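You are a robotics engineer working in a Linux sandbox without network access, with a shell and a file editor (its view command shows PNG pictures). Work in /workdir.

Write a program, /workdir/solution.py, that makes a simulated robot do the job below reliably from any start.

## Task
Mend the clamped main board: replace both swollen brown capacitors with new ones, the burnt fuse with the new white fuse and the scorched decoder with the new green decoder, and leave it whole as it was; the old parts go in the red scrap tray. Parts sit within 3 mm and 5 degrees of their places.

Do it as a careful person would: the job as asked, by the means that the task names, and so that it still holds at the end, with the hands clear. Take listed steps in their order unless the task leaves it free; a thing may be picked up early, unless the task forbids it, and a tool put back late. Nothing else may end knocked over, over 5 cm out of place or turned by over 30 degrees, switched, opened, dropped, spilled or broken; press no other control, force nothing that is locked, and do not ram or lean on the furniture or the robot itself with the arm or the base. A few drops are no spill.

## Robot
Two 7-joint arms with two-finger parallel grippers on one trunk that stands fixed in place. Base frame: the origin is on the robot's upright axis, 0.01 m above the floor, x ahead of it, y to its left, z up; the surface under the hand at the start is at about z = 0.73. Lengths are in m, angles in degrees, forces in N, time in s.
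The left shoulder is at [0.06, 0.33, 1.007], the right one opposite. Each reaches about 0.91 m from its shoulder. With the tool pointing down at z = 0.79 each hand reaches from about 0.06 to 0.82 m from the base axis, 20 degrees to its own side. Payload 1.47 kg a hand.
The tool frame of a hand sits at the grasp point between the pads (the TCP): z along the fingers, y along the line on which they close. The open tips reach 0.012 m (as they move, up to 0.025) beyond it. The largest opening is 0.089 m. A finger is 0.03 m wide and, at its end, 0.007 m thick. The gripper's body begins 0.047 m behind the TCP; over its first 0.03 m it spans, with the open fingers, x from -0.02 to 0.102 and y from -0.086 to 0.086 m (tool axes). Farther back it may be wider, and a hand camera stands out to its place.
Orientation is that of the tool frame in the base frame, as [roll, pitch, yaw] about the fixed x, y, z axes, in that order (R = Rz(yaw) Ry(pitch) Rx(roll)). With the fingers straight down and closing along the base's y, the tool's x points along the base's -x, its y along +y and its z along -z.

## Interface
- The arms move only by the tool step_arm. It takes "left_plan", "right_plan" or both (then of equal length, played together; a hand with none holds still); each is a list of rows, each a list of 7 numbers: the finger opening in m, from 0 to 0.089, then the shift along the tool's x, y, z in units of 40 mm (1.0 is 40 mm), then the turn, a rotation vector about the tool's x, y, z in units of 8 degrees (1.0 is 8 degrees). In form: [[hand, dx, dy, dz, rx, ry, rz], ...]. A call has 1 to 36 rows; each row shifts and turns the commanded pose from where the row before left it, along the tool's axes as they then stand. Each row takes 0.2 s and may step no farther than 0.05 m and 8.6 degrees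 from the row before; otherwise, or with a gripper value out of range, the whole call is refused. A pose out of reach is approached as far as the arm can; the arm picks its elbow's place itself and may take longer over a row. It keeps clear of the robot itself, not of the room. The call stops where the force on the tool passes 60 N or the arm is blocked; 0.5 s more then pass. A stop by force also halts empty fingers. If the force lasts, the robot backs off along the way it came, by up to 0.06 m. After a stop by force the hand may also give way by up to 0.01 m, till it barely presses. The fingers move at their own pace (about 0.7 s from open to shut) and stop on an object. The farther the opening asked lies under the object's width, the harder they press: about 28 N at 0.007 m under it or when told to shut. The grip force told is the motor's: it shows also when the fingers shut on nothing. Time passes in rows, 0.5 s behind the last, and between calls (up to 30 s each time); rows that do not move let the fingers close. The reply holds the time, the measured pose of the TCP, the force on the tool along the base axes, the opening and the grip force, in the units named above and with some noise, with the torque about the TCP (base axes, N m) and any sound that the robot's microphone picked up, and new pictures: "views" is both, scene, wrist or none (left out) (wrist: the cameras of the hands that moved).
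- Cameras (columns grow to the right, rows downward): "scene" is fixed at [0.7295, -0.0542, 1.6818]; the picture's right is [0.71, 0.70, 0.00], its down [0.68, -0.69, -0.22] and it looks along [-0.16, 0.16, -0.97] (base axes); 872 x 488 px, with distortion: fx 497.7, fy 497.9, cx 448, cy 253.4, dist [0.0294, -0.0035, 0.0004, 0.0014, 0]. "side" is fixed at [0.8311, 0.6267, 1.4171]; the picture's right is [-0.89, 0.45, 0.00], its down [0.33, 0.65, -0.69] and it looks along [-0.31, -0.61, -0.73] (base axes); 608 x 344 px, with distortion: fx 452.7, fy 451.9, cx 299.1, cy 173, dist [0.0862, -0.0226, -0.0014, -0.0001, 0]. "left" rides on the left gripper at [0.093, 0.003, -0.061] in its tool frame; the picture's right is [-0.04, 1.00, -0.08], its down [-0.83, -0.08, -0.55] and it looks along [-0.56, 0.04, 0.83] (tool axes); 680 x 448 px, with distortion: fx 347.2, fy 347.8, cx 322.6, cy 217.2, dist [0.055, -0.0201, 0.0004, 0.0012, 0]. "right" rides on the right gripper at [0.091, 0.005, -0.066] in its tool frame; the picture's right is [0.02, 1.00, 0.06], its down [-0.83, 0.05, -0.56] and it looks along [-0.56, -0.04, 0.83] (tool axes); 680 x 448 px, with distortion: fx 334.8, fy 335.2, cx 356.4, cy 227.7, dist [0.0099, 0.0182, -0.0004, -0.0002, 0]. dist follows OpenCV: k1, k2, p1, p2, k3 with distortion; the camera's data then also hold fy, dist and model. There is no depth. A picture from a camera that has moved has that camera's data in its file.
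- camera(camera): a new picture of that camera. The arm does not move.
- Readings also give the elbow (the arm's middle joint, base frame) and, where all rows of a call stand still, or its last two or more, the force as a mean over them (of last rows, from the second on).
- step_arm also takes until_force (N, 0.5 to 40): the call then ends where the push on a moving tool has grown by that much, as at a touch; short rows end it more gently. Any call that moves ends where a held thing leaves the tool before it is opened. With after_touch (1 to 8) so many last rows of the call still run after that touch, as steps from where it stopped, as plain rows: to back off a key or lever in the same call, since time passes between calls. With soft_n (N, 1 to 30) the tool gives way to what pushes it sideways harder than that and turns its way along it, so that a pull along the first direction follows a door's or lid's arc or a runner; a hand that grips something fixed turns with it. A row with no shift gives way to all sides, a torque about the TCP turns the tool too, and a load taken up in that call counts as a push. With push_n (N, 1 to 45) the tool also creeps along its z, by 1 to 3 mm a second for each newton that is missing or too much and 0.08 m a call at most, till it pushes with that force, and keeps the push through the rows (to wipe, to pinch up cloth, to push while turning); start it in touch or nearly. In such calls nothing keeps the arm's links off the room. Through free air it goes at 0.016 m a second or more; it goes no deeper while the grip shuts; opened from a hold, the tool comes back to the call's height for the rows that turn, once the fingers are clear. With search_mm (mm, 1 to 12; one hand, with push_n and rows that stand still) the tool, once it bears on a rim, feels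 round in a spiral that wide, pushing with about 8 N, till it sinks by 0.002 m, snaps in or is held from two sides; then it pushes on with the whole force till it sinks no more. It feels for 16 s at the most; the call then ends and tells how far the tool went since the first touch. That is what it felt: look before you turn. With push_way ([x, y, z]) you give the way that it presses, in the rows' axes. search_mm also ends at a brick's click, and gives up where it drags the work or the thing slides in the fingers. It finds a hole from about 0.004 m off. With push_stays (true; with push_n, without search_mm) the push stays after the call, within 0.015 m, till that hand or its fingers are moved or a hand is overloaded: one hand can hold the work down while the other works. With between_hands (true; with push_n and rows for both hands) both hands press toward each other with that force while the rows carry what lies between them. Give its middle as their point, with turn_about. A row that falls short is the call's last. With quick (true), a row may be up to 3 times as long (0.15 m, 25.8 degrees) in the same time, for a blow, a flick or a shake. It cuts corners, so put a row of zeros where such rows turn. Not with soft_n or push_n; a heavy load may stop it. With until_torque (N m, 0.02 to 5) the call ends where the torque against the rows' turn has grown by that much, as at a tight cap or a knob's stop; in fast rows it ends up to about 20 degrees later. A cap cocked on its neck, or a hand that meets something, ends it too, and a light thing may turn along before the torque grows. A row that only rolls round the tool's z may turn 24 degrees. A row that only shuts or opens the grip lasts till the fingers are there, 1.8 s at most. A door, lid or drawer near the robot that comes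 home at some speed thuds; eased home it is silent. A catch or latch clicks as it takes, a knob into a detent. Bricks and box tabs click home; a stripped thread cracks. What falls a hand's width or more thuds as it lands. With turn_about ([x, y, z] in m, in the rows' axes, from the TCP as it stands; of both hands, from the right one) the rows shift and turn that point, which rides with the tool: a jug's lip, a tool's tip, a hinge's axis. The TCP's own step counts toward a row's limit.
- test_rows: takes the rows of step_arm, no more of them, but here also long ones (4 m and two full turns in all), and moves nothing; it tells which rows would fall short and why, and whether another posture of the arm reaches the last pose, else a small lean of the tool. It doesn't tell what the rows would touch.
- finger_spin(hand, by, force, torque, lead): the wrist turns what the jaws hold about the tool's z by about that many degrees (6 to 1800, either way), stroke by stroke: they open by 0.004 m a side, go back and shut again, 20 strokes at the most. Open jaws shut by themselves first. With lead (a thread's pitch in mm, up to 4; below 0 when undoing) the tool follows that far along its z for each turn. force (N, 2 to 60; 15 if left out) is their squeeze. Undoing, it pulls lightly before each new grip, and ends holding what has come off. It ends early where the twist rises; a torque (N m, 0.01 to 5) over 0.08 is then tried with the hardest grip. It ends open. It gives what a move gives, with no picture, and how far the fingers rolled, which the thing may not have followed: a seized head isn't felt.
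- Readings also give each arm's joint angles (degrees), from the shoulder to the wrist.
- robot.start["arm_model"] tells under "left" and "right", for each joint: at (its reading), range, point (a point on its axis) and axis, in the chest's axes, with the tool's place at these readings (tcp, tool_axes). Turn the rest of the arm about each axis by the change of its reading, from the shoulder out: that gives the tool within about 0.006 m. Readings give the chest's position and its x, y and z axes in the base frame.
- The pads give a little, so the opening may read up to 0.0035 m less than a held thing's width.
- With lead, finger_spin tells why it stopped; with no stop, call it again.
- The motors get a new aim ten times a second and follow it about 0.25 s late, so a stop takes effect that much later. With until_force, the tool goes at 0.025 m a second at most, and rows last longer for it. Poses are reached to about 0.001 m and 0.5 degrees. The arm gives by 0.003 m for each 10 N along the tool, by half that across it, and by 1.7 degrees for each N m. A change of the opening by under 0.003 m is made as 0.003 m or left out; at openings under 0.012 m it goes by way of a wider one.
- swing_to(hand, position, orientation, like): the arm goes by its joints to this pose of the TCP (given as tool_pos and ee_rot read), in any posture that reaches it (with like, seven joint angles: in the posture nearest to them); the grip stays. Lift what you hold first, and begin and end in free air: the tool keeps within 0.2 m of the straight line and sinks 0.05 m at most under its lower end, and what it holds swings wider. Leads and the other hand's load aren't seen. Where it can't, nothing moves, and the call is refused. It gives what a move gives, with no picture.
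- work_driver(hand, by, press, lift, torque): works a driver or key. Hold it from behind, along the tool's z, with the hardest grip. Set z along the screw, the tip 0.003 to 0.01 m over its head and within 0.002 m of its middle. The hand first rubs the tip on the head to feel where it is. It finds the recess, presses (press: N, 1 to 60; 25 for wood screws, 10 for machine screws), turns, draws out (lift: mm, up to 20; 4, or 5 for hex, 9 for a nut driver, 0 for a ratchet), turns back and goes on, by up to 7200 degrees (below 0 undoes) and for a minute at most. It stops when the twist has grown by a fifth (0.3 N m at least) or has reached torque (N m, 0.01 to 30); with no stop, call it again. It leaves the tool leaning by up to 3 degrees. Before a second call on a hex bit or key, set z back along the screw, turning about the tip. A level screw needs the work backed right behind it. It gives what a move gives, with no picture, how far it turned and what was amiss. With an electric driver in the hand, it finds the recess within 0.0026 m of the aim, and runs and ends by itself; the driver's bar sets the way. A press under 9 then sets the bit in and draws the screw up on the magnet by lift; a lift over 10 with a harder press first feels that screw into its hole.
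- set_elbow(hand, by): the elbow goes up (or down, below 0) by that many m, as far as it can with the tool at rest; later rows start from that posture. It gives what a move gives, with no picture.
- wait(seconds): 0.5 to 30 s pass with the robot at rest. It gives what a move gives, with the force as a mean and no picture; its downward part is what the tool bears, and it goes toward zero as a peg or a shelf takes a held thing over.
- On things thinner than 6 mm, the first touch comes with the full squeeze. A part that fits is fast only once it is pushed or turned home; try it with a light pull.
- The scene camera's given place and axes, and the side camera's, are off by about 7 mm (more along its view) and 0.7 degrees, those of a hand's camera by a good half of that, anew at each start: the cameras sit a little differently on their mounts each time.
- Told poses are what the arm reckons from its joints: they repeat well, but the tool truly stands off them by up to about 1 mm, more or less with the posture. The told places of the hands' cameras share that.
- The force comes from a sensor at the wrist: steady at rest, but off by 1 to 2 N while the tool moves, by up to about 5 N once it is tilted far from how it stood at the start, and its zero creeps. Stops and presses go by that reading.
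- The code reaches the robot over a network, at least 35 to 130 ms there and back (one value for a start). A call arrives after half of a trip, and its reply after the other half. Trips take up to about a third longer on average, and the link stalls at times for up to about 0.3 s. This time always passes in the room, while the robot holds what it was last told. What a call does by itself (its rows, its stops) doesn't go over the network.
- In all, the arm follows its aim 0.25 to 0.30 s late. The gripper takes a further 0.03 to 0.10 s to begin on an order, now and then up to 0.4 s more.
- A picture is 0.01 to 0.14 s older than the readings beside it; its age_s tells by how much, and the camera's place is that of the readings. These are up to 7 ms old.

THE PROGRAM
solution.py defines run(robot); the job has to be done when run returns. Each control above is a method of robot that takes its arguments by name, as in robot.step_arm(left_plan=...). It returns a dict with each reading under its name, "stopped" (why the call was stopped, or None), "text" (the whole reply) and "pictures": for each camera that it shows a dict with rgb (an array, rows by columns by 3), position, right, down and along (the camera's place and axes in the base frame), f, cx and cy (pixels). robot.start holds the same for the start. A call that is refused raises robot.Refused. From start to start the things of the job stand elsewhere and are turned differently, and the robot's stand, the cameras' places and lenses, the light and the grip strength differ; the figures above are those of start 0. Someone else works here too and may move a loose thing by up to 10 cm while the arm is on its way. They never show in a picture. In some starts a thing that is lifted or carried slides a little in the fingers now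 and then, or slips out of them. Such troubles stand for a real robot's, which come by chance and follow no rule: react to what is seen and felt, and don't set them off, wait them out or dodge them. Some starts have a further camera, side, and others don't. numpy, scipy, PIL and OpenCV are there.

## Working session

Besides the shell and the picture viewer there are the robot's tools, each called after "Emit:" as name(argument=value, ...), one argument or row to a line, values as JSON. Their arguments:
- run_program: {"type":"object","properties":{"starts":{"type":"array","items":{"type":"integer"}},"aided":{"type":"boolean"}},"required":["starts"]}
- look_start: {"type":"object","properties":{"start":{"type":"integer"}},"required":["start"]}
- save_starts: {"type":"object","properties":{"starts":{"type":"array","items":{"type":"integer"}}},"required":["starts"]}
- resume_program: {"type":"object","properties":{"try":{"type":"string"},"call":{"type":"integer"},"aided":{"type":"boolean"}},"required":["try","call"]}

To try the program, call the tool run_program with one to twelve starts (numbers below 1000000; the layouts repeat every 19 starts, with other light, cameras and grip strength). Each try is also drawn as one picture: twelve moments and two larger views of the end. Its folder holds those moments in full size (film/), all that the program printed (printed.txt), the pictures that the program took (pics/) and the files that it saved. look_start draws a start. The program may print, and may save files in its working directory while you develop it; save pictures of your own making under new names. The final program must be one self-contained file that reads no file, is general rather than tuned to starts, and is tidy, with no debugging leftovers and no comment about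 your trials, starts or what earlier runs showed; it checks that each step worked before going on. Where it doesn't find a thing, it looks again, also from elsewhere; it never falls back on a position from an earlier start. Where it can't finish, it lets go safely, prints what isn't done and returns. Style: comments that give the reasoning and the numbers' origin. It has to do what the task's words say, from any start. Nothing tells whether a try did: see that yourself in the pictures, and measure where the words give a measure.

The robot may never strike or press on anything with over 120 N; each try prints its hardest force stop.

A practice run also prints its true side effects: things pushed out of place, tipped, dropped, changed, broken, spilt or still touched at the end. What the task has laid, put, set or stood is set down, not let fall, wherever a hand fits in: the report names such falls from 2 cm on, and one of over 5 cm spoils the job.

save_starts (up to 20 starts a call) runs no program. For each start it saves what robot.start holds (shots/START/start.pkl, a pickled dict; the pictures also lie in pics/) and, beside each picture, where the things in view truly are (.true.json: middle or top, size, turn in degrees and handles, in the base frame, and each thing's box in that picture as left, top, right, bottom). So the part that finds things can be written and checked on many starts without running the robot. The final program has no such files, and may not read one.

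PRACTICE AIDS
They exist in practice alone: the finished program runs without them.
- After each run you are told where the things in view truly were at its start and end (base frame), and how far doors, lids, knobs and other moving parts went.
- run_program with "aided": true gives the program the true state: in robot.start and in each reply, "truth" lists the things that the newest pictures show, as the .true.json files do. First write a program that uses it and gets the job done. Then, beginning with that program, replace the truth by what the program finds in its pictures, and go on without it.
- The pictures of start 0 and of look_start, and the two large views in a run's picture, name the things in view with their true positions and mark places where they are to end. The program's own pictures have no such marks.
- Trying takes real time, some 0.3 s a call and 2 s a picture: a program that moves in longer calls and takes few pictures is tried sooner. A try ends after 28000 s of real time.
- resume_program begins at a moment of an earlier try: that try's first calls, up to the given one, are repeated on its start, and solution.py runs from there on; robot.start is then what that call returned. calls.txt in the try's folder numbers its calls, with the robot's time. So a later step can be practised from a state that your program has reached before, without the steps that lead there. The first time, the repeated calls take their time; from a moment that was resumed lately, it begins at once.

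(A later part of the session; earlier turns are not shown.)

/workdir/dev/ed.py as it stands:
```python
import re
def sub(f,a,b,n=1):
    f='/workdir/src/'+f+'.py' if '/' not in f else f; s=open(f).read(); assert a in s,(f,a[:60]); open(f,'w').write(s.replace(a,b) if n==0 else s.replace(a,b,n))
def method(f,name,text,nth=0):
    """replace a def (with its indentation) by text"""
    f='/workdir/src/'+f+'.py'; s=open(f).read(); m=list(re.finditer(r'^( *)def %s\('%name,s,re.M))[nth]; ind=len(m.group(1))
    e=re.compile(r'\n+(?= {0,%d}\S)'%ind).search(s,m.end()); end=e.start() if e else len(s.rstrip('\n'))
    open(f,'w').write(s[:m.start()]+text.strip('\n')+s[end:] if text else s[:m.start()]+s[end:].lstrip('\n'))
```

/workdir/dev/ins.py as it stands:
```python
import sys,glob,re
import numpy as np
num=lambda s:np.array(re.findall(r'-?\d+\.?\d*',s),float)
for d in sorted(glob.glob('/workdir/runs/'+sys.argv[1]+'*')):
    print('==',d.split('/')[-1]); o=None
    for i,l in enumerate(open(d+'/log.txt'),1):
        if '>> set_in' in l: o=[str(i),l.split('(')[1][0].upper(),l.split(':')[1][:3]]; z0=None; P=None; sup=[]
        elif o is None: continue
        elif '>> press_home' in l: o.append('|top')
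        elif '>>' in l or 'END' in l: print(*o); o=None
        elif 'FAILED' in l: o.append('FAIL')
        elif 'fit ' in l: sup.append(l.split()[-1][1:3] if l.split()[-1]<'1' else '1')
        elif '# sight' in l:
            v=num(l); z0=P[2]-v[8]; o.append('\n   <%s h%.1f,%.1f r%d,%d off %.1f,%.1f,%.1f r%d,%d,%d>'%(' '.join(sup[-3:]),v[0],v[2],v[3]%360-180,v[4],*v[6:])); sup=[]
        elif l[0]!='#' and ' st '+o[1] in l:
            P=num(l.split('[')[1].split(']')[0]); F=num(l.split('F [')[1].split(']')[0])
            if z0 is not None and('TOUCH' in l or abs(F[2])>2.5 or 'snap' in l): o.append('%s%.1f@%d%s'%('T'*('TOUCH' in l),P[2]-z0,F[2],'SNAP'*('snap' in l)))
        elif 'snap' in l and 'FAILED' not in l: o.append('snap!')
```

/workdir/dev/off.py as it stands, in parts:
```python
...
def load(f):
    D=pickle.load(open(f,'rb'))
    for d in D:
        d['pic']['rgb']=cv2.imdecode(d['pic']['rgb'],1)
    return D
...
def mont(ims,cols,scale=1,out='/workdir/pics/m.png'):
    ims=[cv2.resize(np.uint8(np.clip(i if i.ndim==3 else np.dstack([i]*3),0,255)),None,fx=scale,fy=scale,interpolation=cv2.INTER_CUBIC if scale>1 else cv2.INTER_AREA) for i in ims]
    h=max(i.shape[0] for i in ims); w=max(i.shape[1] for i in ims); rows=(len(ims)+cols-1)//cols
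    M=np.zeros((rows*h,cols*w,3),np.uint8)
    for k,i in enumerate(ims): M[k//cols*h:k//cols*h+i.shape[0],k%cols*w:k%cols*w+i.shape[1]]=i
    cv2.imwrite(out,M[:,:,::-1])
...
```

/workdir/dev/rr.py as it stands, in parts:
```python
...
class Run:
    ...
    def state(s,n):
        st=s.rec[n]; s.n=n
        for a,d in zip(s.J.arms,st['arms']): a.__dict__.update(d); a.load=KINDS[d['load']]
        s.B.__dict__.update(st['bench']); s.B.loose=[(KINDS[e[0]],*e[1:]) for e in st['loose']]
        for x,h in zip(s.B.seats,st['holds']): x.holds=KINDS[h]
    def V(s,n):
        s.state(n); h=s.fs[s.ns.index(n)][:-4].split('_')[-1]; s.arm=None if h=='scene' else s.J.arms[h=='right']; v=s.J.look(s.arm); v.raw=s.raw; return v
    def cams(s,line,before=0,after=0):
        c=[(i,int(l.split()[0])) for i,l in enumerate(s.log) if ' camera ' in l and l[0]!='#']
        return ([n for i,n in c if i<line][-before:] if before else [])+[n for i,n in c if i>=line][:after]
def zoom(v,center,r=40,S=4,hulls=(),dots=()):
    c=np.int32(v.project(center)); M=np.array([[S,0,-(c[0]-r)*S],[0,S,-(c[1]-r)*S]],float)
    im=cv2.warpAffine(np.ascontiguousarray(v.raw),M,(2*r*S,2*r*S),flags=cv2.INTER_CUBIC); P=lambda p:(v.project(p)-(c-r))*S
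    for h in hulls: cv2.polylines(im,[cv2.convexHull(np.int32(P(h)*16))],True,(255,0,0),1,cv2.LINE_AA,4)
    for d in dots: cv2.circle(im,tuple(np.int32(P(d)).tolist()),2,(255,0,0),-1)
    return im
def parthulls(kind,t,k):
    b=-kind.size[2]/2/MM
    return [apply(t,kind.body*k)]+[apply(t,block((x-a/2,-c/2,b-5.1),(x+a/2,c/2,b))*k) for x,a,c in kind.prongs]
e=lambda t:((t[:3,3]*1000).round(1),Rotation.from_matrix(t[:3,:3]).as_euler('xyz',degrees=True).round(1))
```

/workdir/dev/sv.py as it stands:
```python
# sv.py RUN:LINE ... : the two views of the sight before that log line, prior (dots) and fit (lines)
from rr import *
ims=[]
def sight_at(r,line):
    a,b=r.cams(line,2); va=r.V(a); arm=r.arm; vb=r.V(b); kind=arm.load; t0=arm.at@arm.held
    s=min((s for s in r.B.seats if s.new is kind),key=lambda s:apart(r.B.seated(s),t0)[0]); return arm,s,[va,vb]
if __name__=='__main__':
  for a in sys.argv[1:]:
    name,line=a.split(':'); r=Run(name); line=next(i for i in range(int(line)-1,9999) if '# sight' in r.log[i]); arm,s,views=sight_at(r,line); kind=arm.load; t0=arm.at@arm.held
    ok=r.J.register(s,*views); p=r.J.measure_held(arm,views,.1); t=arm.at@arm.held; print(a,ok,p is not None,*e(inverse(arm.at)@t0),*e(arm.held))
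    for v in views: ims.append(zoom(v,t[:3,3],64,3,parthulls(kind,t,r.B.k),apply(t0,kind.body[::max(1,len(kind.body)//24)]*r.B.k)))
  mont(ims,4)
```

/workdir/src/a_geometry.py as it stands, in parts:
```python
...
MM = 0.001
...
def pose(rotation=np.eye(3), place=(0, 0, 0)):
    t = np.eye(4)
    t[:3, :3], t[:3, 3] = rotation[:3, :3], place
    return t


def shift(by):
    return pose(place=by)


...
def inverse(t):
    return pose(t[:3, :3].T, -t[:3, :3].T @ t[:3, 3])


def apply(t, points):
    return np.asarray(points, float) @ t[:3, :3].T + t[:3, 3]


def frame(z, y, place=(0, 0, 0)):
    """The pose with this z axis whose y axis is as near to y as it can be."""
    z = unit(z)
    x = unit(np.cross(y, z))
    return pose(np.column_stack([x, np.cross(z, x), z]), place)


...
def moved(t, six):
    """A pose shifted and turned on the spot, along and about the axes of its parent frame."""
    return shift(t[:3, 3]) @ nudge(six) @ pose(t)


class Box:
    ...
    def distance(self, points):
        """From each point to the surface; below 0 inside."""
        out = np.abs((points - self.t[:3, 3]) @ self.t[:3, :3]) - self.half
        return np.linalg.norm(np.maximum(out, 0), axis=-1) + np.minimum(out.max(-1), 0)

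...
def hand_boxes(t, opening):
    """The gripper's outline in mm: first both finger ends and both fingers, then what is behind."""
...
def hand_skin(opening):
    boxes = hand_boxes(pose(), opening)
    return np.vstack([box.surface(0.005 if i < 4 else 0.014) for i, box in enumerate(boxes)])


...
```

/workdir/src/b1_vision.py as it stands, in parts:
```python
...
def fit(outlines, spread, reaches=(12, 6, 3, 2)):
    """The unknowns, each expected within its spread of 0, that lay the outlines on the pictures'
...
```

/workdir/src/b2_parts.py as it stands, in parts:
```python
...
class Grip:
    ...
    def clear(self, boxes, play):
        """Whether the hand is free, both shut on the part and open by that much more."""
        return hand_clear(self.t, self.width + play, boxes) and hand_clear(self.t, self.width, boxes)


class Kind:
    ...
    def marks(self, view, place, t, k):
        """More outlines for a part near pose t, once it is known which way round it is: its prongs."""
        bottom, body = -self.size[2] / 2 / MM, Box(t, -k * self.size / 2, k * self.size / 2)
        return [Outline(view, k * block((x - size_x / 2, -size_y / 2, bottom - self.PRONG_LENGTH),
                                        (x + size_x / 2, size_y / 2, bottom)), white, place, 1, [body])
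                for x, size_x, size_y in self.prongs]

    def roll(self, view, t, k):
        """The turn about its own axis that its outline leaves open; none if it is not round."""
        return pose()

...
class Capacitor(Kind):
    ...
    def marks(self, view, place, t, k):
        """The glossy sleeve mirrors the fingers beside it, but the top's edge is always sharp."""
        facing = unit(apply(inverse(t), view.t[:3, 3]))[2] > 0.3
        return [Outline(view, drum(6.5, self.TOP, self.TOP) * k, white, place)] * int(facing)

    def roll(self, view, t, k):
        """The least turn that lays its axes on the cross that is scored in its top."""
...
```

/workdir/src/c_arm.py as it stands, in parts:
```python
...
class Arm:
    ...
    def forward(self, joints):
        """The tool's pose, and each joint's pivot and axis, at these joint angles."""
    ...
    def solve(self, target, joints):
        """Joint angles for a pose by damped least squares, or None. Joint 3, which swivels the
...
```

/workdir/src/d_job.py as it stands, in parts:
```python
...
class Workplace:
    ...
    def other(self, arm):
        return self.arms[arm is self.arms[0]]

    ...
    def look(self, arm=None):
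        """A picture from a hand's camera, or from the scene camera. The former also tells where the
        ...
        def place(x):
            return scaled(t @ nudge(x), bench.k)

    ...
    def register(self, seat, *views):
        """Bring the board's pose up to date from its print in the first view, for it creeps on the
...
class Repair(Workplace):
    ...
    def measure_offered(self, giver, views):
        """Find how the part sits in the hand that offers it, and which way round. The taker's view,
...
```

```bash
cd /workdir && python dev/ins.py 016; grep -n "FAILED" runs/016*/log.txt | cut -c1-170; cat dev/off.py
```

```text
== 016_start10
245 L cap 
   <.3 1 .9 h-0.8,25.1 r0,-2 off -0.6,-0.8,15.7 r0,2,1> T6.1@0 5.4@2 5.3@3 4.6@6 3.3@8 2.2@13 -0.4@14SNAP -0.7@6
332 R cap 
   <.8 .8 .8 h-0.7,27.1 r-10,6 off -0.1,0.2,14.1 r-1,-1,-1> T6.6@0 6.3@2 6.0@3 5.3@5 4.7@8 3.7@13 1.2@15 -2.3@18 -2.2@8 -2.2@3 
   <.9 .8 .3 h-0.7,27.1 r-10,6 off 3.0,-5.5,-2.0 r0,0,0> 
   <.8 .9 .8 h0.7,23.7 r3,-2 off 2.3,-3.5,14.0 r13,9,-1> T6.4@0 5.9@3 5.3@6 4.9@10 4.4@13 3.0@17 -1.3@16SNAP -1.6@8 -1.6@3
482 L fus 
   <1 .9 .7 h-15.1,23.0 r0,36 off -0.4,0.1,14.0 r0,5,-180> T2.7@-1 2.3@3 1.6@5 0.9@9 0.8@13 -1.4@14 -1.2@3 
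   <1 .9 .6 h-11.4,20.1 r1,38 off 0.9,-0.1,3.1 r1,-2,179> |top T9.2@-1 8.7@8 8.6@15 8.5@19 5.8@27SNAP 6.6@9 6.8@2
674 R dec FAIL
754 R dec FAIL
834 R dec FAIL
== 016_start11
252 L cap 
   <.4 1 1 h0.1,25.4 r0,0 off -0.5,-0.4,14.1 r0,0,0> T6.4@0 5.6@2 4.8@6 3.7@9 2.6@13 -0.5@13SNAP -0.7@6
387 L cap 
   <.9 1 .9 h0.7,25.3 r0,0 off 0.0,0.0,14.3 r0,0,1> T5.9@0 4.9@4 4.4@6 3.1@10 -0.4@10SNAP
540 L fus 
   <1 .8 .7 h-13.4,22.5 r0,40 off 0.3,0.5,15.8 r0,0,-180> T4.2@0 4.2@3 3.9@2 3.8@5 3.7@9 3.3@10 2.7@14 -0.3@15SNAP -0.1@4
721 R dec 
   <1 .8 .7 h0.3,31.4 r-1,0 off 0.8,0.3,6.3 r-1,0,0> 
   <1 .8 .4 h0.1,31.2 r0,1 off 0.0,0.1,9.8 r1,-1,0> 
   <1 .8 .4 h0.2,30.0 r1,1 off 0.1,0.1,10.0 r0,-1,0> T-1.6@0 
   <1 1 .5 h-0.5,37.8 r0,2 off -0.0,-0.3,-11.1 r-1,0,0> |top T-1.3@0SNAP
816 R cov FAIL
867 L cov 
   <.9 .9 .7 h0.2,25.2 r0,0 off 0.2,0.6,13.4 r0,0,0> T0.9@0 0.7@4 0.6@7 0.3@10 -0.7@11SNAP -0.9@7
== 016_start12
== 016_start9
runs/016_start10/log.txt:403:# FAILED in remove the right arm did not get there (out of reach)
runs/016_start10/log.txt:690:# FAILED in set_in the left arm did not get there (out of reach)
runs/016_start10/log.txt:770:# FAILED in set_in the left arm did not get there (out of reach)
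runs/016_start10/log.txt:849:# FAILED in set_in the left arm did not get there (out of reach)
runs/016_start10/log.txt:854:# FAILED in set_aside the left arm did not get there (out of reach)
runs/016_start10/log.txt:857:# FAILED in find_cover the left arm did not get there (out of reach)
runs/016_start11/log.txt:167:# FAILED in fit_new the new capacitor cannot be gripped where it lies
runs/016_start11/log.txt:300:# FAILED in fit_new the new capacitor cannot be gripped where it lies
runs/016_start11/log.txt:829:# FAILED in set_in the left arm did not get there (out of reach)
runs/016_start12/log.txt:101:# FAILED in remove the left arm did not get there (out of reach)
runs/016_start9/log.txt:142:# FAILED in remove the left arm did not get there (stopped in row 10 (left hand): the arm was blocked (hand on the other arm); the commanded p
import pickle,glob,sys,time
for f in sorted(glob.glob('/workdir/src/*.py')): exec(compile(open(f).read(),f,'exec'))
np.set_printoptions(precision=2,suppress=True,linewidth=190)
def load(f):
    D=pickle.load(open(f,'rb'))
    for d in D:
        d['pic']['rgb']=cv2.imdecode(d['pic']['rgb'],1)
    return D
def view(d,**k): return View(d['pic'],[b for t,w in d['hands'].values() for b in hand_boxes(t,w)[:-2]],**k)
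def mont(ims,cols,scale=1,out='/workdir/pics/m.png'):
    ims=[cv2.resize(np.uint8(np.clip(i if i.ndim==3 else np.dstack([i]*3),0,255)),None,fx=scale,fy=scale,interpolation=cv2.INTER_CUBIC if scale>1 else cv2.INTER_AREA) for i in ims]
    h=max(i.shape[0] for i in ims); w=max(i.shape[1] for i in ims); rows=(len(ims)+cols-1)//cols
    M=np.zeros((rows*h,cols*w,3),np.uint8)
    for k,i in enumerate(ims): M[k//cols*h:k//cols*h+i.shape[0],k%cols*w:k%cols*w+i.shape[1]]=i
    cv2.imwrite(out,M[:,:,::-1])
def things(D,name):
    out={}
    for d in D:
        for t in d['truth'] or []:
            if t['name']==name and 'centre' in t: out[tuple(t['centre'])]=t
    return list(out.values())
def old(f):
    r=pickle.load(open(f,'rb')); h=list(r['pictures'])[0]; st=r.get('state',r)
    return dict(cam=h,pic=r['pictures'][h],hands={n:(pose(Rotation.from_euler('xyz',st[n+'_ee_rot'],degrees=True).as_matrix(),st[n+'_tool_pos']),st[n+'_grip_width']) for n in('left','right')})
```

```bash
cd /workdir && ./lg 016_start10 395 404 a; echo; ./lg 016_start10 674 692 a; echo; ./lg 016_start10 845 860 a; echo; ./lg 016_start11 816 832 a
```

```text
395:286 451.2 st R 1 [639.6 64.1 814.2] F [0.3 0.2 -0.1] w 35.2 
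396:287 452.7 st R 3 [639.6 64.4 845] F [0 -0.1 -0.2] w 35.2 
397:288 454.7 st L 5 [568.5 163.4 896.3] F [-1.7 0.8 -3.5] w 88.8 
398:289 458.4 sw L 0 [352.9 362.6 999.6] F [-0.4 -0.2 0.3] w 88.8 [-6 -36 0 143 0 72 -6] 
399:290 459.4 st L 2 [349.6 380.5 969.6] F [-0.3 0 0.2] w 88.8 
400:# >> remove (seat:fuse)
401:# plan_pull -> (Grip(T([4.1 0 26.2] [180 -40 180]) 5.8 c1.0) T([-105.5 -46.3 19.4] [125 0 90])) 0.3s
402:291 460.6 st R 3 [638.9 63.4 861.4] F [0.2 0 -0.2] w 35.2 
403:# FAILED in remove the right arm did not get there (out of reach)
404:# >> let_go ()

674:# >> set_in (right seat:decoder)
675:490 759.5 st L 2 [430 0.5 876.7] F [-1.4 0.5 -2.5] w 88.4 
676:491 761.9 sw L 0 [349.8 381 970] F [-0.2 0.1 0.5] w 88.4 [-9 -35 0 147 0 67 -9] 
677:492 767.9 sw R 0 [687.5 -44.9 876.7] F [0.1 0 0] w 8.1 [23 51 1 54 -1 73 -65] 
678:493 769 st R 2 [688.1 -44.9 858] F [0.3 0.1 0.3] w 8.1 
679:494 camera right
680:# fit register [0 0 0.2 0 0.1 0] 0.85
681:# register T([668.8 0.3 771.9] [0 0 -89]) 1.2851
682:495 773 st R 14 [688.2 -45.8 827.3] F [0.2 0.1 -0.3] w 8.1 
683:496 776.1 st R 12 [687.7 -44.9 827.4] F [0.3 0.1 -0.1] w 7.5 
684:497 779.1 st R 12 [687.3 -45.8 828.1] F [0.2 0.1 -0.2] w 7.5 
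685:# settle [-0.1 -0.2 0.4] [0 0.1 0]
686:498 780 st L 1 [350.1 380.3 970.1] F [-0.3 0 0.3] w 88.4 
687:499 782.2 st L 6 [361.9 321.3 1070.1] F [-0.6 -0.3 -0.3] w 88.4 
688:500 785.6 sw L 0 [557.7 23.8 966.7] F [1 0.8 -0.7] w 88.4 [53 22 0 121 74 -46 -53] 
689:501 786.7 st L 8 [582.6 -15.2 966.2] F [1 0.8 -0.9] w 88.4 
690:# FAILED in set_in the left arm did not get there (out of reach)
691:# >> let_go ()
692:502 788.6 st R 6 [687.1 -46.4 887.7] F [0.1 0.1 -0.6] w 7.5 

845:609 984.4 st L 1 [349.7 380.7 969.9] F [-0.3 0 0.3] w 88.8 
846:610 987.5 st L 10 [368.8 286.1 1130.2] F [-0.6 0.1 0.6] w 88.8 
847:611 991.1 sw L 0 [537.9 35.7 1026.7] F [1.1 0.9 -0.3] w 88.8 [56 15 0 117 90 -48 -41] 
848:612 992.2 st L 12 [560.3 0.7 1026] F [0.9 1 -0.3] w 88.8 
849:# FAILED in set_in the left arm did not get there (out of reach)
850:# >> let_go ()
851:613 994.4 st R 6 [687.7 -45.5 888] F [-0.1 -0.1 0.3] w 8.1 
852:# >> set_aside (right -0.05)
853:614 995.9 st L 6 [559.7 0.7 1086.3] F [1.1 0.9 -0.5] w 88.8 
854:# FAILED in set_aside the left arm did not get there (out of reach)
855:# >> fit_(seat:cover)
856:615 997.3 st L 4 [559.8 0.7 1086.1] F [1.1 0.8 -0.4] w 88.8 
857:# FAILED in find_cover the left arm did not get there (out of reach)
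858:# Traceback (most recent call last):
859: File "solution.py", line 1837, in g
860: try: r=f(*a,**k)

816:# >> set_in (right seat:cover)
817:563 887.7 st R 3 [480 -171.9 875] F [0.1 0.8 -0.5] w 58.7 
818:564 890.7 sw R 0 [664.5 4.9 874.5] F [0 0.8 -0.2] w 58.7 [29 52 -1 53 1 73 22] 
819:565 891.9 st R 2 [664.4 4.4 855.4] F [0.1 0.6 -0.3] w 58.7 
820:566 camera right
821:# fit register [-0.1 -0.3 -0.3 0 0 0.2] 0.75
822:# register T([642.3 48.9 771.9] [0 0 -84]) 1.2886
823:567 895.8 st R 14 [664.5 4 825.5] F [0.2 0.8 -0.4] w 58.7 
824:# settle [0 -0.3 0.5] [-0.1 -0.1 0.2]
825:568 896.6 st L 1 [350.1 380.4 970.2] F [-0.5 0 -0.5] w 88.8 
826:569 899.6 st L 10 [369.1 286 1130.6] F [-0.7 0.3 -0.4] w 88.8 
827:570 902.3 sw L 0 [520.3 44.7 1032.6] F [-0.5 0 -0.7] w 88.8 [39 -4 2 122 -48 44 51] 
828:571 903.3 st L 12 [541.6 6.2 1031.9] F [-0.4 0 -0.6] w 88.8 
829:# FAILED in set_in the left arm did not get there (out of reach)
830:# >> let_go ()
831:572 904.7 st R 6 [664.5 3.8 856.7] F [0.1 0.7 -0.5] w 58.7 
832:# >> set_aside (right -0.05)
```

```bash
cd /workdir && cat runs/019_start10/printed.txt | cut -c1-600 | head -30; tail -25 solution.py; sed -n 498,503p runs/016_start10/calls.txt | cut -c1-400
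```

```text
459.4 [0.6394, 0.0651, 0.8449] [179.9, 4.0, 33.5] [33.7, 70.9, 2.7, 24.9, -2.6, 88.3, 1.4]
TEST right hand would fall short: row 2 (row 2: the arm is stretched; short by 0.02 m and 0.0 degrees; no clear posture reaches the last pose from here; it does with the tool turned by [8.0, -13.0, 0.0] degrees about the base axes)
None ['time: 460.6', 'right hand out of reach, approached as far as the arm can: row 2 (row 2: the arm is stretched; short by 0.02 m and 0.0 degrees)'] [0.6376, 0.0637, 0.8645] [34.0, 71.8, 1.7, 19.9, -1.8, 92.1, 1.2]
TEST right hand would fall short: row 3, 5 (row 3: the arm is stretched; short by 0.01 m and 0.0 degrees; no clear posture reaches the last pose from here; it does with the tool turned by [8.0, -13.0, 0.0] degrees about the base axes)
None ['time: 462.0', 'right hand out of reach, approached as far as the arm can: row 3 (row 3: the arm is stretched; short by 0.01 m and 0.0 degrees)'] [0.6363, 0.0622, 0.8845] [33.9, 68.8, 1.4, 22.2, -1.1, 92.4, 1.0]
            self.attempt(self.remove, seat)
        for seat in bench.capacitors:
            self.attempt(self.fit_new, seat)
        self.attempt(self.remove, bench.fuse)
        self.attempt(self.fit_new, bench.fuse)
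        self.attempt(self.remove, bench.cover)
        self.attempt(self.remove, bench.decoder)
        self.attempt(self.fit_new, bench.decoder)
        self.attempt(self.fit_new, bench.cover)
        for arm in self.arms:
            self.park(arm)


def run(robot):
    Repair(robot).mend()

def run(robot):
    def P(r,n): return pose(Rotation.from_euler("xyz", r[n+"_ee_rot"], degrees=True).as_matrix(), r[n+"_tool_pos"])
    def go(r,n,ways,w):
        t=P(r,n); rows=sum(([[w,*map(float,np.array(way)@t[:3,:3]/cnt/.04),0,0,0]]*cnt for way,cnt in ways),[])
        print('TEST',robot.test_rows(**{n+'_plan':rows})['text'])
        r=robot.step_arm(**{n+'_plan':rows}); print(r['stopped'],[l for l in r['text'].split('\n') if l[:5] not in('left_','right','chest') or 'short' in l],r[n+'_tool_pos'],r[n+'_joint angles']); return r
    s=robot.start; print(s['time'],s['right_tool_pos'],s['right_ee_rot'],s['right_joint angles'])
    r=go(s,'right',[((0,0,.06),3)],.035)
    r=go(r,'right',[((0,0,.06),6)],.035)
498 780.0 s step_arm
499 782.2 s step_arm
500 785.6 s swing_to
501 786.7 s step_arm
502 788.6 s step_arm
503 790.3 s step_arm
```

```bash
cd /workdir && cut -c1-500 runs/017_start10/printed.txt runs/018_start10/printed.txt | head -20; cd dev; cat > a1.py <<'E'
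from rr import *
def segd(a,b,c,d):
    p=np.linspace(a,b,40)[:,None]; q=np.linspace(c,d,40)[None]; return np.linalg.norm(p-q,axis=-1).min()
def chain(arm,q):
    t,p,a=arm.forward(q); w=apply(t@inverse(arm.tool),arm.pivots[6])-0.097*t[:3,2]
    return [p[1],p[3],w,apply(t,-.05*Z)],p
for run,n,qL,end in (('016_start10',494,[53,22,0,121,74,-46,-53],(582.6,-15.2,966.2)),('016_start11',566,[39,-4,2,122,-48,44,51],(541.6,6.2,1031.9))):
    r=Run(run); r.state(n); L,R=r.J.arms
    qR=R.solve(shift(-.03*Z)@R.at,R.joints); t=L.forward(np.array(qL,float))[0]; print(*e(t)); q=L.solve(pose(t,np.array(end)*MM),qL); print(q,qR)
    a,pa=chain(L,q); b,pb=chain(R,qR); print(np.int32(np.array(a)*1000),np.int32(np.array(b)*1000)); print(np.int32(pa*1000))
    print(np.int32([[segd(a[i],a[i+1],b[j],b[j+1])*1000 for j in range(3)] for i in range(3)]))
print(L.limits)
E
python a1.py
```

```text
[23.1, 53.7, 2.2, 59.6, -1.8, 66.8, -65.6] [0.3051, -0.223, 1.138] [180.0, -0.1, 90.7] [-155.0, -60.0, -31.1]
TEST {'stopped': None, 'text': 'every row is in reach', 'every row is in reach': '', 'pictures': {}}
None  [0.5826, -0.0151, 0.9664] [53.8, 29.8, 0.9, 108.0, 81.3, -45.5, -61.9] [0.1721, 0.1751, 1.235]
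TEST {'stopped': None, 'text': 'every row is in reach', 'every row is in reach': '', 'pictures': {}}
None  [0.5833, -0.0148, 0.8166] [52.6, 49.4, 0.6, 110.1, 61.2, -51.8, -34.0] [0.216, 0.1259, 1.1581]
TEST {'stopped': None, 'text': 'every row is in reach', 'every row is in reach': '', 'pictures': {}}
None  [0.6864, -0.0455, 0.9274] [23.2, 51.4, 2.7, 47.1, -2.0, 81.5, -65.5] [0.2999, -0.2251, 1.1491]
TEST every row is in reach
None ['time: 789.3'] [0.5829, -0.0146, 0.8061] [52.6, 51.0, 0.4, 109.5, 60.6, -52.2, -32.9]
TEST right hand would fall short: row 6 (row 6: the arm is stretched; short by 0.009 m and 0.0 degrees; no clear posture reaches the last pose from here; it does with the tool turned by [11.0, -10.0, 0.0] degrees about the base axes)
None ['time: 792.4'] [0.6861, -0.046, 0.9788] [23.9, 59.7, 2.0, 23.7, -1.6, 96.4, -65.9]
TEST right hand would fall short: row 2, 4 (row 2: the arm is stretched; short by 0.005 m and 0.0 degrees; no clear posture reaches the last pose from here; it does with the tool turned by [11.0, -10.0, 0.0] degrees about the base axes)
None ['time: 794.8'] [0.6851, -0.0467, 0.9841] [23.9, 60.3, 1.9, 21.8, -1.5, 97.6, -66.0]
[566.3  25.9 977.3] [-155.   -61.3  -30.8]
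[ 54.62  30.1    0.   109.14  79.01 -46.11 -58.4 ] [ 23.33  53.66   1.9   59.58  -1.52  66.62 -65.66]
[[  60  329 1007]
 [ 171  173 1234]
 [ 360   -4 1073]
 [ 537  -12  987]] [[  59 -330 1007]
 [ 304 -222 1138]
 [ 687  -46 1074]
 [ 687  -45  878]]
[[  60  329 1007]
 [  60  329 1007]
 [ 145  210 1260]
 [ 171  173 1234]
 [ 334  -57 1025]
 [ 334  -57 1025]
 [ 447   -8 1031]]
[[428 427 582]
 [234 180 328]
 [234 139 153]]
[ 522.6   42.8 1033.6] [-155.6  -34.9  -28.2]
[ 41.13   3.34   2.   113.73 -47.89  46.12  51.92] [29.98 54.4  -1.9  58.63  1.81 67.07 22.75]
[[  60  329 1006]
 [ 111  282 1296]
 [ 380  -22 1216]
 [ 508    0 1069]] [[  59 -330 1006]
 [ 293 -197 1134]
 [ 664    3 1072]
 [ 663    3  875]]
[[  60  329 1006]
 [  60  329 1006]
 [  73  318 1299]
 [ 111  282 1296]
 [ 359   50 1209]
 [ 359   50 1209]
 [ 443  -11 1143]]
[[536 534 653]
 [211 152 319]
 [211  74 155]]
[[-175.  175.]
 [-116.  118.]
 [-175.  175.]
 [  -3.  181.]
 [-175.  175.]
 [ -95.  178.]
 [-175.  175.]]
```

```bash
cd /workdir && ./sec 016_start10 hand_over 1 | cut -c1-120; ./sec 016_start10 hand_over 2 | cut -c1-120
```

```text
224:# >> hand_over (right seat:capacitor)
171 R 3 [473.7 64.5 868.6] F [0 0.2 -0.1] 
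172 sw R 0 [429.5 0.4 876.8] F [-0.1 0.2 0] [31 5 0 135 74 39 59] 
173 R 2 [430.1 0.6 862] F [0.1 0.3 -0.1] 
228:174 camera right
229:# fit measure_held [1.3 0.1 0 0.2 4.3 0.4 0 0 0] 1.00
230:# measure_offered T([-17.9 0.1 18.1] [-85 -40 87])
175 L 1 [350.2 379.8 969.9] F [-0.2 -0.1 0.2] 
176 sw L 0 [430.1 82.2 911] F [-1.2 0.7 -2.7] [12 -4 3 141 68 52 136] 
233:177 camera right
234:178 camera left
235:# fit measure_held [1.2 0.1 -1 0.3 2.3 0.2 -0.3 0.3 0.2] 0.96
236:# measure_offered T([-16.7 0.1 17.2] [59 78 -120])
179 sw L 0 [429.6 82.7 908.1] F [-1.3 0.6 -2.9] [13 -3 1 141 70 53 -55] 
180 L 14 [430.2 60.1 889.9] F [-1.5 0.7 -2.9] 
239:# settle [0.2 0 -0.2] [0.1 0.2 0.1]
181 L 1 until_=4 [430 44 877.8] F [-1.3 0.6 -2.8] 
182 L 1 [430 44.6 877.6] F [-1.2 1.1 -3] 
183 R 1 [429.9 0.6 862.2] F [-0.3 0.3 0] 
184 L 2 [430.1 83.5 908.5] F [-1.5 1 -2.8] 
244:# hand_over -> left 0.8s
312:# >> hand_over (left seat:capacitor)
231 L 3 [727 143.4 868.3] F [-0.4 0 0.1] 
232 sw L 0 [430.3 -0.3 876.6] F [-1.2 0.5 -2.4] [29 5 1 135 74 39 59] 
233 L 2 [430.6 0 862.5] F [-1 0.7 -2.3] 
316:234 camera left
317:# fit measure_held [-1.2 0 0 -0.1 -1.2 -0.6 0 0 0] 0.95
318:# measure_offered T([-20.7 0 18.1] [-99 80 80])
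235 R 1 [350.4 -379.8 970] F [0.1 0.2 -0.1] 
236 sw R 0 [436.5 -77.8 920.1] F [0.2 0.3 0.6] [12 0 4 130 49 59 141] 
321:237 camera left
322:238 camera right
323:# fit measure_held [0.7 0.1 -0.6 -0.2 1.2 0.7 -0.8 0.1 0.4] 0.73
324:# measure_offered T([-20.1 0.1 17.5] [-93 82 87])
239 R 14 [434.9 -57.2 897.5] F [0.2 0.2 0.4] 
326:# settle [0.2 0.2 0.5] [0.2 -0.1 0.1]
240 R 1 until_=4 [434.6 -43.4 882.3] F [0.3 0.2 0.6] 
241 R 1 [434.2 -43.1 883.2] F [0 -0.1 1.2] 
242 L 1 [430 0.2 862] F [-1.2 0.5 -2.2] 
243 R 2 [443.2 -76.1 920.4] F [0.3 0.3 0.5] 
331:# hand_over -> right 0.7s
```

```bash
cd /workdir/dev; cat > a2.py <<'E'
from rr import *
from scipy.spatial.distance import cdist
def bones(arm,q):
    t,p,a=arm.forward(q); 
    c=[p[2],p[3],p[4]-a[4]*(a[4]@(p[4]-p[3])),p[4],p[6]-.097*t[:3,2],p[6]]
    return np.vstack([np.linspace(a,b,8) for a,b in zip(c,c[1:])])
def gap(J,qs):
    out=[]
    b=[bones(a,q) for a,q in zip(J.arms,qs)]; T=[a.forward(q)[0] for a,q in zip(J.arms,qs)]; s=[apply(t,hand_skin(round(a.width,3))) for a,t in zip(J.arms,T)]
    return np.int32(np.array([cdist(*b).min(),cdist(s[0],b[1]).min(),cdist(s[1],b[0]).min(),min(x.distance(s[0]).min() for x in hand_boxes(T[1],J.arms[1].width))])*1000)
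for run,n,qL,end in (('016_start10',494,[53,22,0,121,74,-46,-53],(582.6,-15.2,966.2)),('016_start11',566,[39,-4,2,122,-48,44,51],(541.6,6.2,1031.9))):
    r=Run(run); r.state(n); L,R=r.J.arms
    qR=R.solve(shift(-.03*Z)@R.at,R.joints); t=L.forward(np.array(qL,float))[0]; q=L.solve(pose(t,np.array(end)*MM),qL); print('stop',gap(r.J,[q,qR]))
for run in ('016_start9','016_start10','016_start11','014_start2'):
    r=Run(run); G=[]
    for n in r.ns:
        r.state(n); qs=[a.solve(a.at,a.joints) for a in r.J.arms]
        if any(q is None for q in qs): continue
        G.append(gap(r.J,qs))
    G=np.array(G); print(run,np.sort(G,0)[[0,2,5,10]].tolist())
E
python a2.py; cd ..; ./lg 016_start9 136 142 a
```

```text
stop [161  37 183  32]
stop [ 92  17 167  28]
016_start9 [[252, 171, 115, 22], [261, 174, 141, 31], [443, 365, 362, 286], [508, 436, 430, 340]]
016_start10 [[203, 122, 110, 15], [235, 125, 120, 24], [268, 128, 146, 43], [285, 161, 156, 48]]
016_start11 [[202, 128, 108, 15], [202, 128, 108, 23], [203, 129, 110, 24], [210, 145, 143, 48]]
014_start2 [[200, 118, 108, 13], [233, 130, 119, 20], [255, 131, 140, 20], [255, 155, 163, 26]]
136:106 154 st R 1 [624.7 77.1 809.4] F [-2.9 -1.4 -10] w 21.3 
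137:107 154.8 st R 1 [629.8 79.6 824.8] F [0.2 0.2 1] w 21.3 pop
138:108 156.5 st R 6 [624.8 76.8 853.9] F [-0.2 -0.3 -1.1] w 21.3 
139:109 157.3 st L 1 [668.9 113.4 782.8] F [-0.9 0.4 2.4] w 0 
140:110 158.1 st L 1 [670.2 113.2 783] F [-0.4 -0.2 1.6] w 0 
141:111 160.8 st L 12 [653.1 117.1 911] F [-2.4 1.7 -7] w 0 the arm was blocked (hand on the other arm) 
142:# FAILED in remove the left arm did not get there ( the arm was blocked (hand on the other arm); the commanded pose is now the measured one)
```

```bash
cd /workdir && grep -E "^(182|183|184|241|242|243) " runs/016_start10/log.txt | cut -c1-100; for r in 016_start10 016_start11; do ./lg $r 1 999 a | grep -A14 ">> set_in.*decoder" | grep -E " R " | awk '{print $NF}' | tr '\n' ' '; done; cd dev; python sv.py 016_start11:721 016_start11:745 016_start10:362
```

```text
182 289.5 st L 1  [430.0 44.6 877.6] F [-1.2 1.1 -3.0] w 21.6  
183 291.0 st R 1  [429.9 0.6 862.2] F [-0.3 0.3 0.0] w 88.8  
184 292.0 st L 2  [430.1 83.5 908.5] F [-1.5 1.0 -2.8] w 21.6  
241 385.2 st R 1  [434.2 -43.1 883.2] F [0.0 -0.1 1.2] w 21.2  
242 386.7 st L 1  [430.0 0.2 862.0] F [-1.2 0.5 -2.2] w 88.8  
243 387.9 st R 2  [443.2 -76.1 920.4] F [0.3 0.3 0.5] w 21.2  
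-65] 8.1 8.1 7.5 7.5 -65] 8.1 7.5 7.5 7.5 -65] 8.1 8.1 8.1 114] 7.6 7.6 7.6 7.6 016_start11:721 True True [-0.5  0.  22.5] [179.8  -0.1  -0.4] [ 0.3  0.2 31.4] [179.5   0.   -0.9]
016_start11:745 True True [ 0.3  0.2 31.4] [179.5   0.   -0.9] [ 0.1  0.2 31.2] [-179.8    0.7   -0.9]
016_start10:362 True False [-0.7 -0.1 27.1] [170.4   6.2 119.8] [-0.7 -0.1 27.1] [170.4   6.2 119.8]
```

View /workdir/pics/m.png

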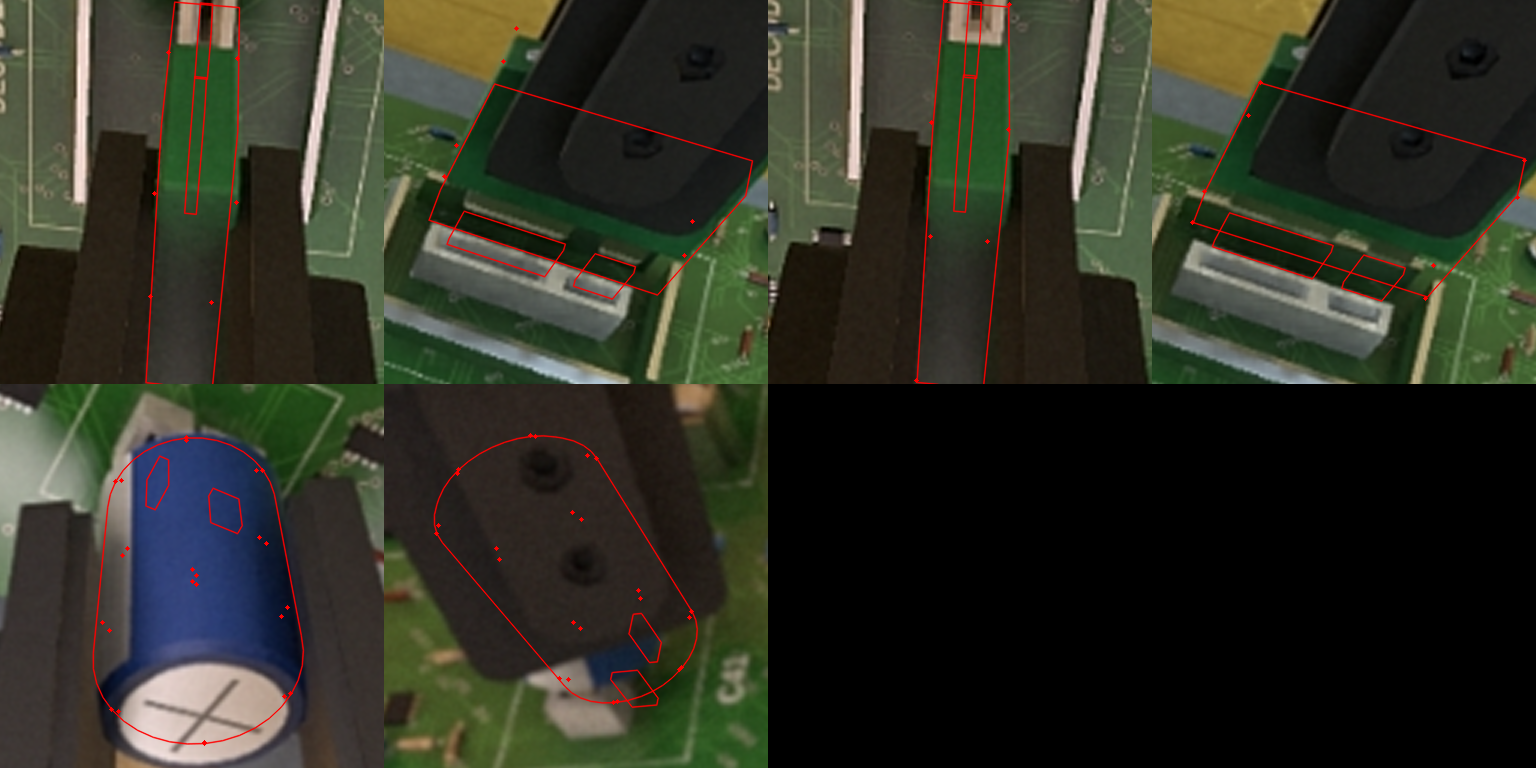

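```bash
cd /workdir/dev; cat > /tmp/e1.py <<'E'
import sys; sys.path.insert(0,'/workdir/dev')
from ed import *
method('d_job','measure_held','''
    def measure_held(self, arm, views, slack, keyed=True, also=()):
        """Find how a part sits in a hand; the pads leave it free mainly in their plane. Edges are
        sought near by only, for the socket below has stronger ones; while the fit is poor, other
        guesses are tried. The first view is the hand's own, and the other arm's may disagree by the
        slack in mm. Gives the part's pose as each view has it, or None."""
        kind, k, fits = arm.load, self.bench.k, []
        slides = [moved(arm.held, (x, 0, z, 0, pivot, 0)) for x, z, pivot in (
            (0, -3, 0), (0, 3, 0), (3, 0, 0), (-3, 0, 0), (0, 0, 14), (0, 0, -14), (0, -7, 0), (4, -4, 0), (0, 7, 0))]
        for held in (arm.held, *(inverse(arm.at) @ t for t in also), *slides):
            places = [lambda x, other=other: shift(x[6:] * MM * other) @ arm.at @ moved(held, x) for other in (0, 1)]
            outlines = [outline for view, place in zip(views, places)
                        for outline in kind.outlines(view, place, k) + keyed * kind.marks(view, place, arm.at @ held, k)]
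            x, support = fit(outlines, (2, 0.3, 2, 2, 4, 1.5, slack, slack, slack), (8, 6, 4, 3, 2, 2))
            fits.append((support - 0.1 * bool(fits), [place(x) for place in places]))
            if support > 0.75:
                break
        support, poses = max(fits, key=lambda found: found[0])
        if support < 0.4:
            return None
        arm.held = inverse(arm.at) @ poses[0]
        return poses
''')
method('d_job','sight','''
    def sight(self, arm, seat):
        """Measure the held part against the board in both hands' cameras. Each picture shows both,
        so the errors of the arms and cameras drop out, and a slide in the fingers is noticed. The
        seat may also have set the part upright."""
        views = [self.look(arm), self.look(self.other(arm))]
        for count in (2, 1):
            if self.register(seat, *views[:count]):
                t, seated = arm.at @ arm.held, self.bench.seated(seat)
                upright = [frame(Z, t[:3, 1], seated[:3, 3] + height * MM * Z) for height in (3, 7)]
                poses = self.measure_held(arm, views[:count], 0.1, also=upright * int(t[2, 3] < seated[2, 3] + 9 * MM))
                if poses:
                    arm.held = arm.held @ arm.load.roll(views[0], poses[0], self.bench.k)
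                return
''')
E
python /tmp/e1.py; cat > a3.py <<'E'
from sv import *
import rr,off
_f=off.fit; S=[]
def ff(*a):
    r=_f(*a); S.append(round(r[1],2)); return r
off.fit=ff
for name in sys.argv[1:]:
    r=Run(name)
    for line,l in enumerate(r.log):
        S.clear()
        if '# sight' in l:
            arm,s,views=sight_at(r,line); h=arm.held; it=iter(views); r.J.look=lambda a:next(it); r.J.sight(arm,s); del r.J.look
            print(line,arm.load.name.split()[-1][:3],*e(h),'->',*e(arm.held),*S[2:]); t=arm.at@arm.held
            for v in views: ims.append(zoom(v,t[:3,3],64,2,parthulls(arm.load,t,r.B.k)))
        if '# measure_offered' in l:
            ns=r.cams(line,2); ns=ns if ns[1]-ns[0]==1 else ns[1:]; views=[r.V(ns[0])]; arm=r.arm; views+=[r.V(n) for n in ns[1:]]
            r.J.measure_offered(arm,views); print('  off',line,arm.load.name.split()[-1][:3],*e(arm.held),l[18:],*S)
mont(ims,6)
E
python a3.py 016_start10 016_start11 | sed 's/  */ /g'
```

```text
 off 229 cap [-18.3 0. 18.5] [-85.5 -40. 87.5] T([-17.9 0.1 18.1] [-85.0 -40.0 87.0]) 0.95
 off 235 cap [-16.6 0.1 17.1] [ 57.4 78.1 -121.2] T([-16.7 0.1 17.2] [59.0 78.0 -120.0]) 0.72 0.96
263 cap [-0.2 0. 25.8] [179.9 -0. 60. ] -> [-0.8 -0.1 25.1] [179.8 -2.4 59.3] 0.98
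 off 317 cap [-20.6 0. 18. ] [-96.9 80.2 82.5] T([-20.7 0.0 18.1] [-99.0 80.0 80.0]) 0.93
 off 323 cap [-20.2 0.1 17.6] [-93.2 82. 86.6] T([-20.1 0.1 17.5] [-93.0 82.0 87.0]) 0.7 0.63 0.7 0.64 0.68 0.63 0.67 0.63 0.62 0.18
350 cap [-0.4 0. 25.8] [171.4 5.1 119.4] -> [-0.7 -0.1 27.1] [170.5 6.1 119.8] 0.94
371 cap [-0.7 -0.1 27.1] [170.4 6.2 119.8] -> [ 1.7 -0.3 22.9] [177.7 1.9 143.7] 0.84
379 cap [-0.7 -0.1 27.1] [170.4 6.2 119.8] -> [ 0.9 -0.2 23.5] [-176.8 -2.1 122. ] 0.69 0.91
499 fus [-14.2 0. 22.9] [179.9 40.2 179.8] -> [-15.1 -0. 23. ] [179.7 36.2 179.5] 0.79
518 fus [-15.1 -0. 23. ] [179.8 35.9 179.6] -> [-11.8 0.2 20.5] [-179. 36.4 -179. ] 0.63 0.64 0.61 0.69 0.6 0.63 0.63 0.29 0.66 0.47 0.69 0.61
 off 659 dec [-15.7 -0.1 21.9] [-87. -0.2 90.2] T([-15.7 -0.1 22.0] [-87.0 -0.0 90.0]) 0.85
 off 665 dec [-14.5 -0.1 21.1] [-87.2 0.6 90.3] T([-15.9 -0.1 20.9] [-84.0 1.0 90.0]) 0.94
 off 739 dec [-15.9 -0.1 22.7] [-84.2 -0. 90.3] T([-15.9 -0.1 22.7] [-84.0 -0.0 90.0]) 0.92
 off 745 dec [-14.6 -0.2 21.8] [-84.8 0.6 90.5] T([-16.0 -0.1 21.9] [-81.0 1.0 90.0]) 0.94
 off 819 dec [-16. -0.1 21.4] [-89.5 -0.2 90.4] T([-16.0 -0.1 21.4] [-90.0 -0.0 90.0]) 0.92
 off 825 dec [-14.9 -0.1 20.7] [-89.1 0.8 90.2] T([-18.1 0.1 19.4] [-86.0 1.0 89.0]) 0.97
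 off 237 cap [-19.2 0. 18.2] [ 93.2 79.8 -86.4] T([-19.3 0.0 18.2] [95.0 80.0 -85.0]) 0.92
 off 243 cap [-19. 0.1 18.3] [ 74.5 78.3 -104.5] T([-18.9 0.0 18.3] [74.0 79.0 -106.0]) 1.0
270 cap [ 0.3 0. 24.9] [-179.9 0. 60.1] -> [ 0.1 -0. 25.4] [-179.6 -0.1 59.7] 1.0
 off 371 cap [-19.4 0.1 17.6] [-91.4 -39.9 91.6] T([-19.9 0.1 18.0] [-94.0 -40.0 93.0]) 1.0
 off 377 cap [-19.3 0.2 17.7] [ 89.4 75.9 -90.8] T([-19.2 0.2 17.6] [89.0 76.0 -91.0]) 0.97
405 cap [ 0.6 0. 24.6] [-179.9 -0.1 60. ] -> [ 0.7 -0. 25.3] [-180. -0.3 59.3] 0.96
558 fus [-14.2 0. 23.3] [-179.8 40.1 -179.9] -> [-13.4 0.2 22.5] [179.6 39.7 179.4] 0.7 0.74 0.64 0.75
 off 705 dec [-16.2 -0.2 20.9] [-86.7 -4.5 89.4] T([-16.2 -0.2 20.9] [-87.0 -4.0 89.0]) 0.83
 off 711 dec [-14.9 -0.2 21.6] [-98.2 -6.2 91.2] T([-15.2 -0.1 21.7] [-101.0 -5.0 91.0]) 0.56 0.58 0.87
741 dec [-0.5 0. 22.5] [179.8 -0.1 -0.4] -> [ 0.1 0.1 23.5] [-179.2 -0.4 -0.6] 0.72 0.5 0.69 0.95
754 dec [ 0.3 0.2 31.4] [179.5 0. -0.9] -> [ 0. 0.1 23.6] [-179. -0.5 -0.6] 0.41 0.52 0.37 0.47 0.53 0.53 0.38 0.98
765 dec [ 0.1 0.2 31.2] [-179.8 0.7 -0.9] -> [-1.1 0.3 29.2] [179.8 -11.4 -1. ] 0.4 0.38 0.44 0.52 0.56 0.4 0.44 0.5 0.74 0.58 0.54 0.42
779 dec [ 0.2 0.1 30. ] [-179.4 1.4 -0.8] -> [ 0.5 0.2 22.8] [-179.6 1.3 -0.7] 0.46 0.91
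887 cov [-0.3 0. 23.4] [180. -0.1 -0.2] -> [ 0.1 -0.1 25.1] [179.7 0.3 0. ] 0.72 0.73 0.73 0.73 0.71 0.83
```

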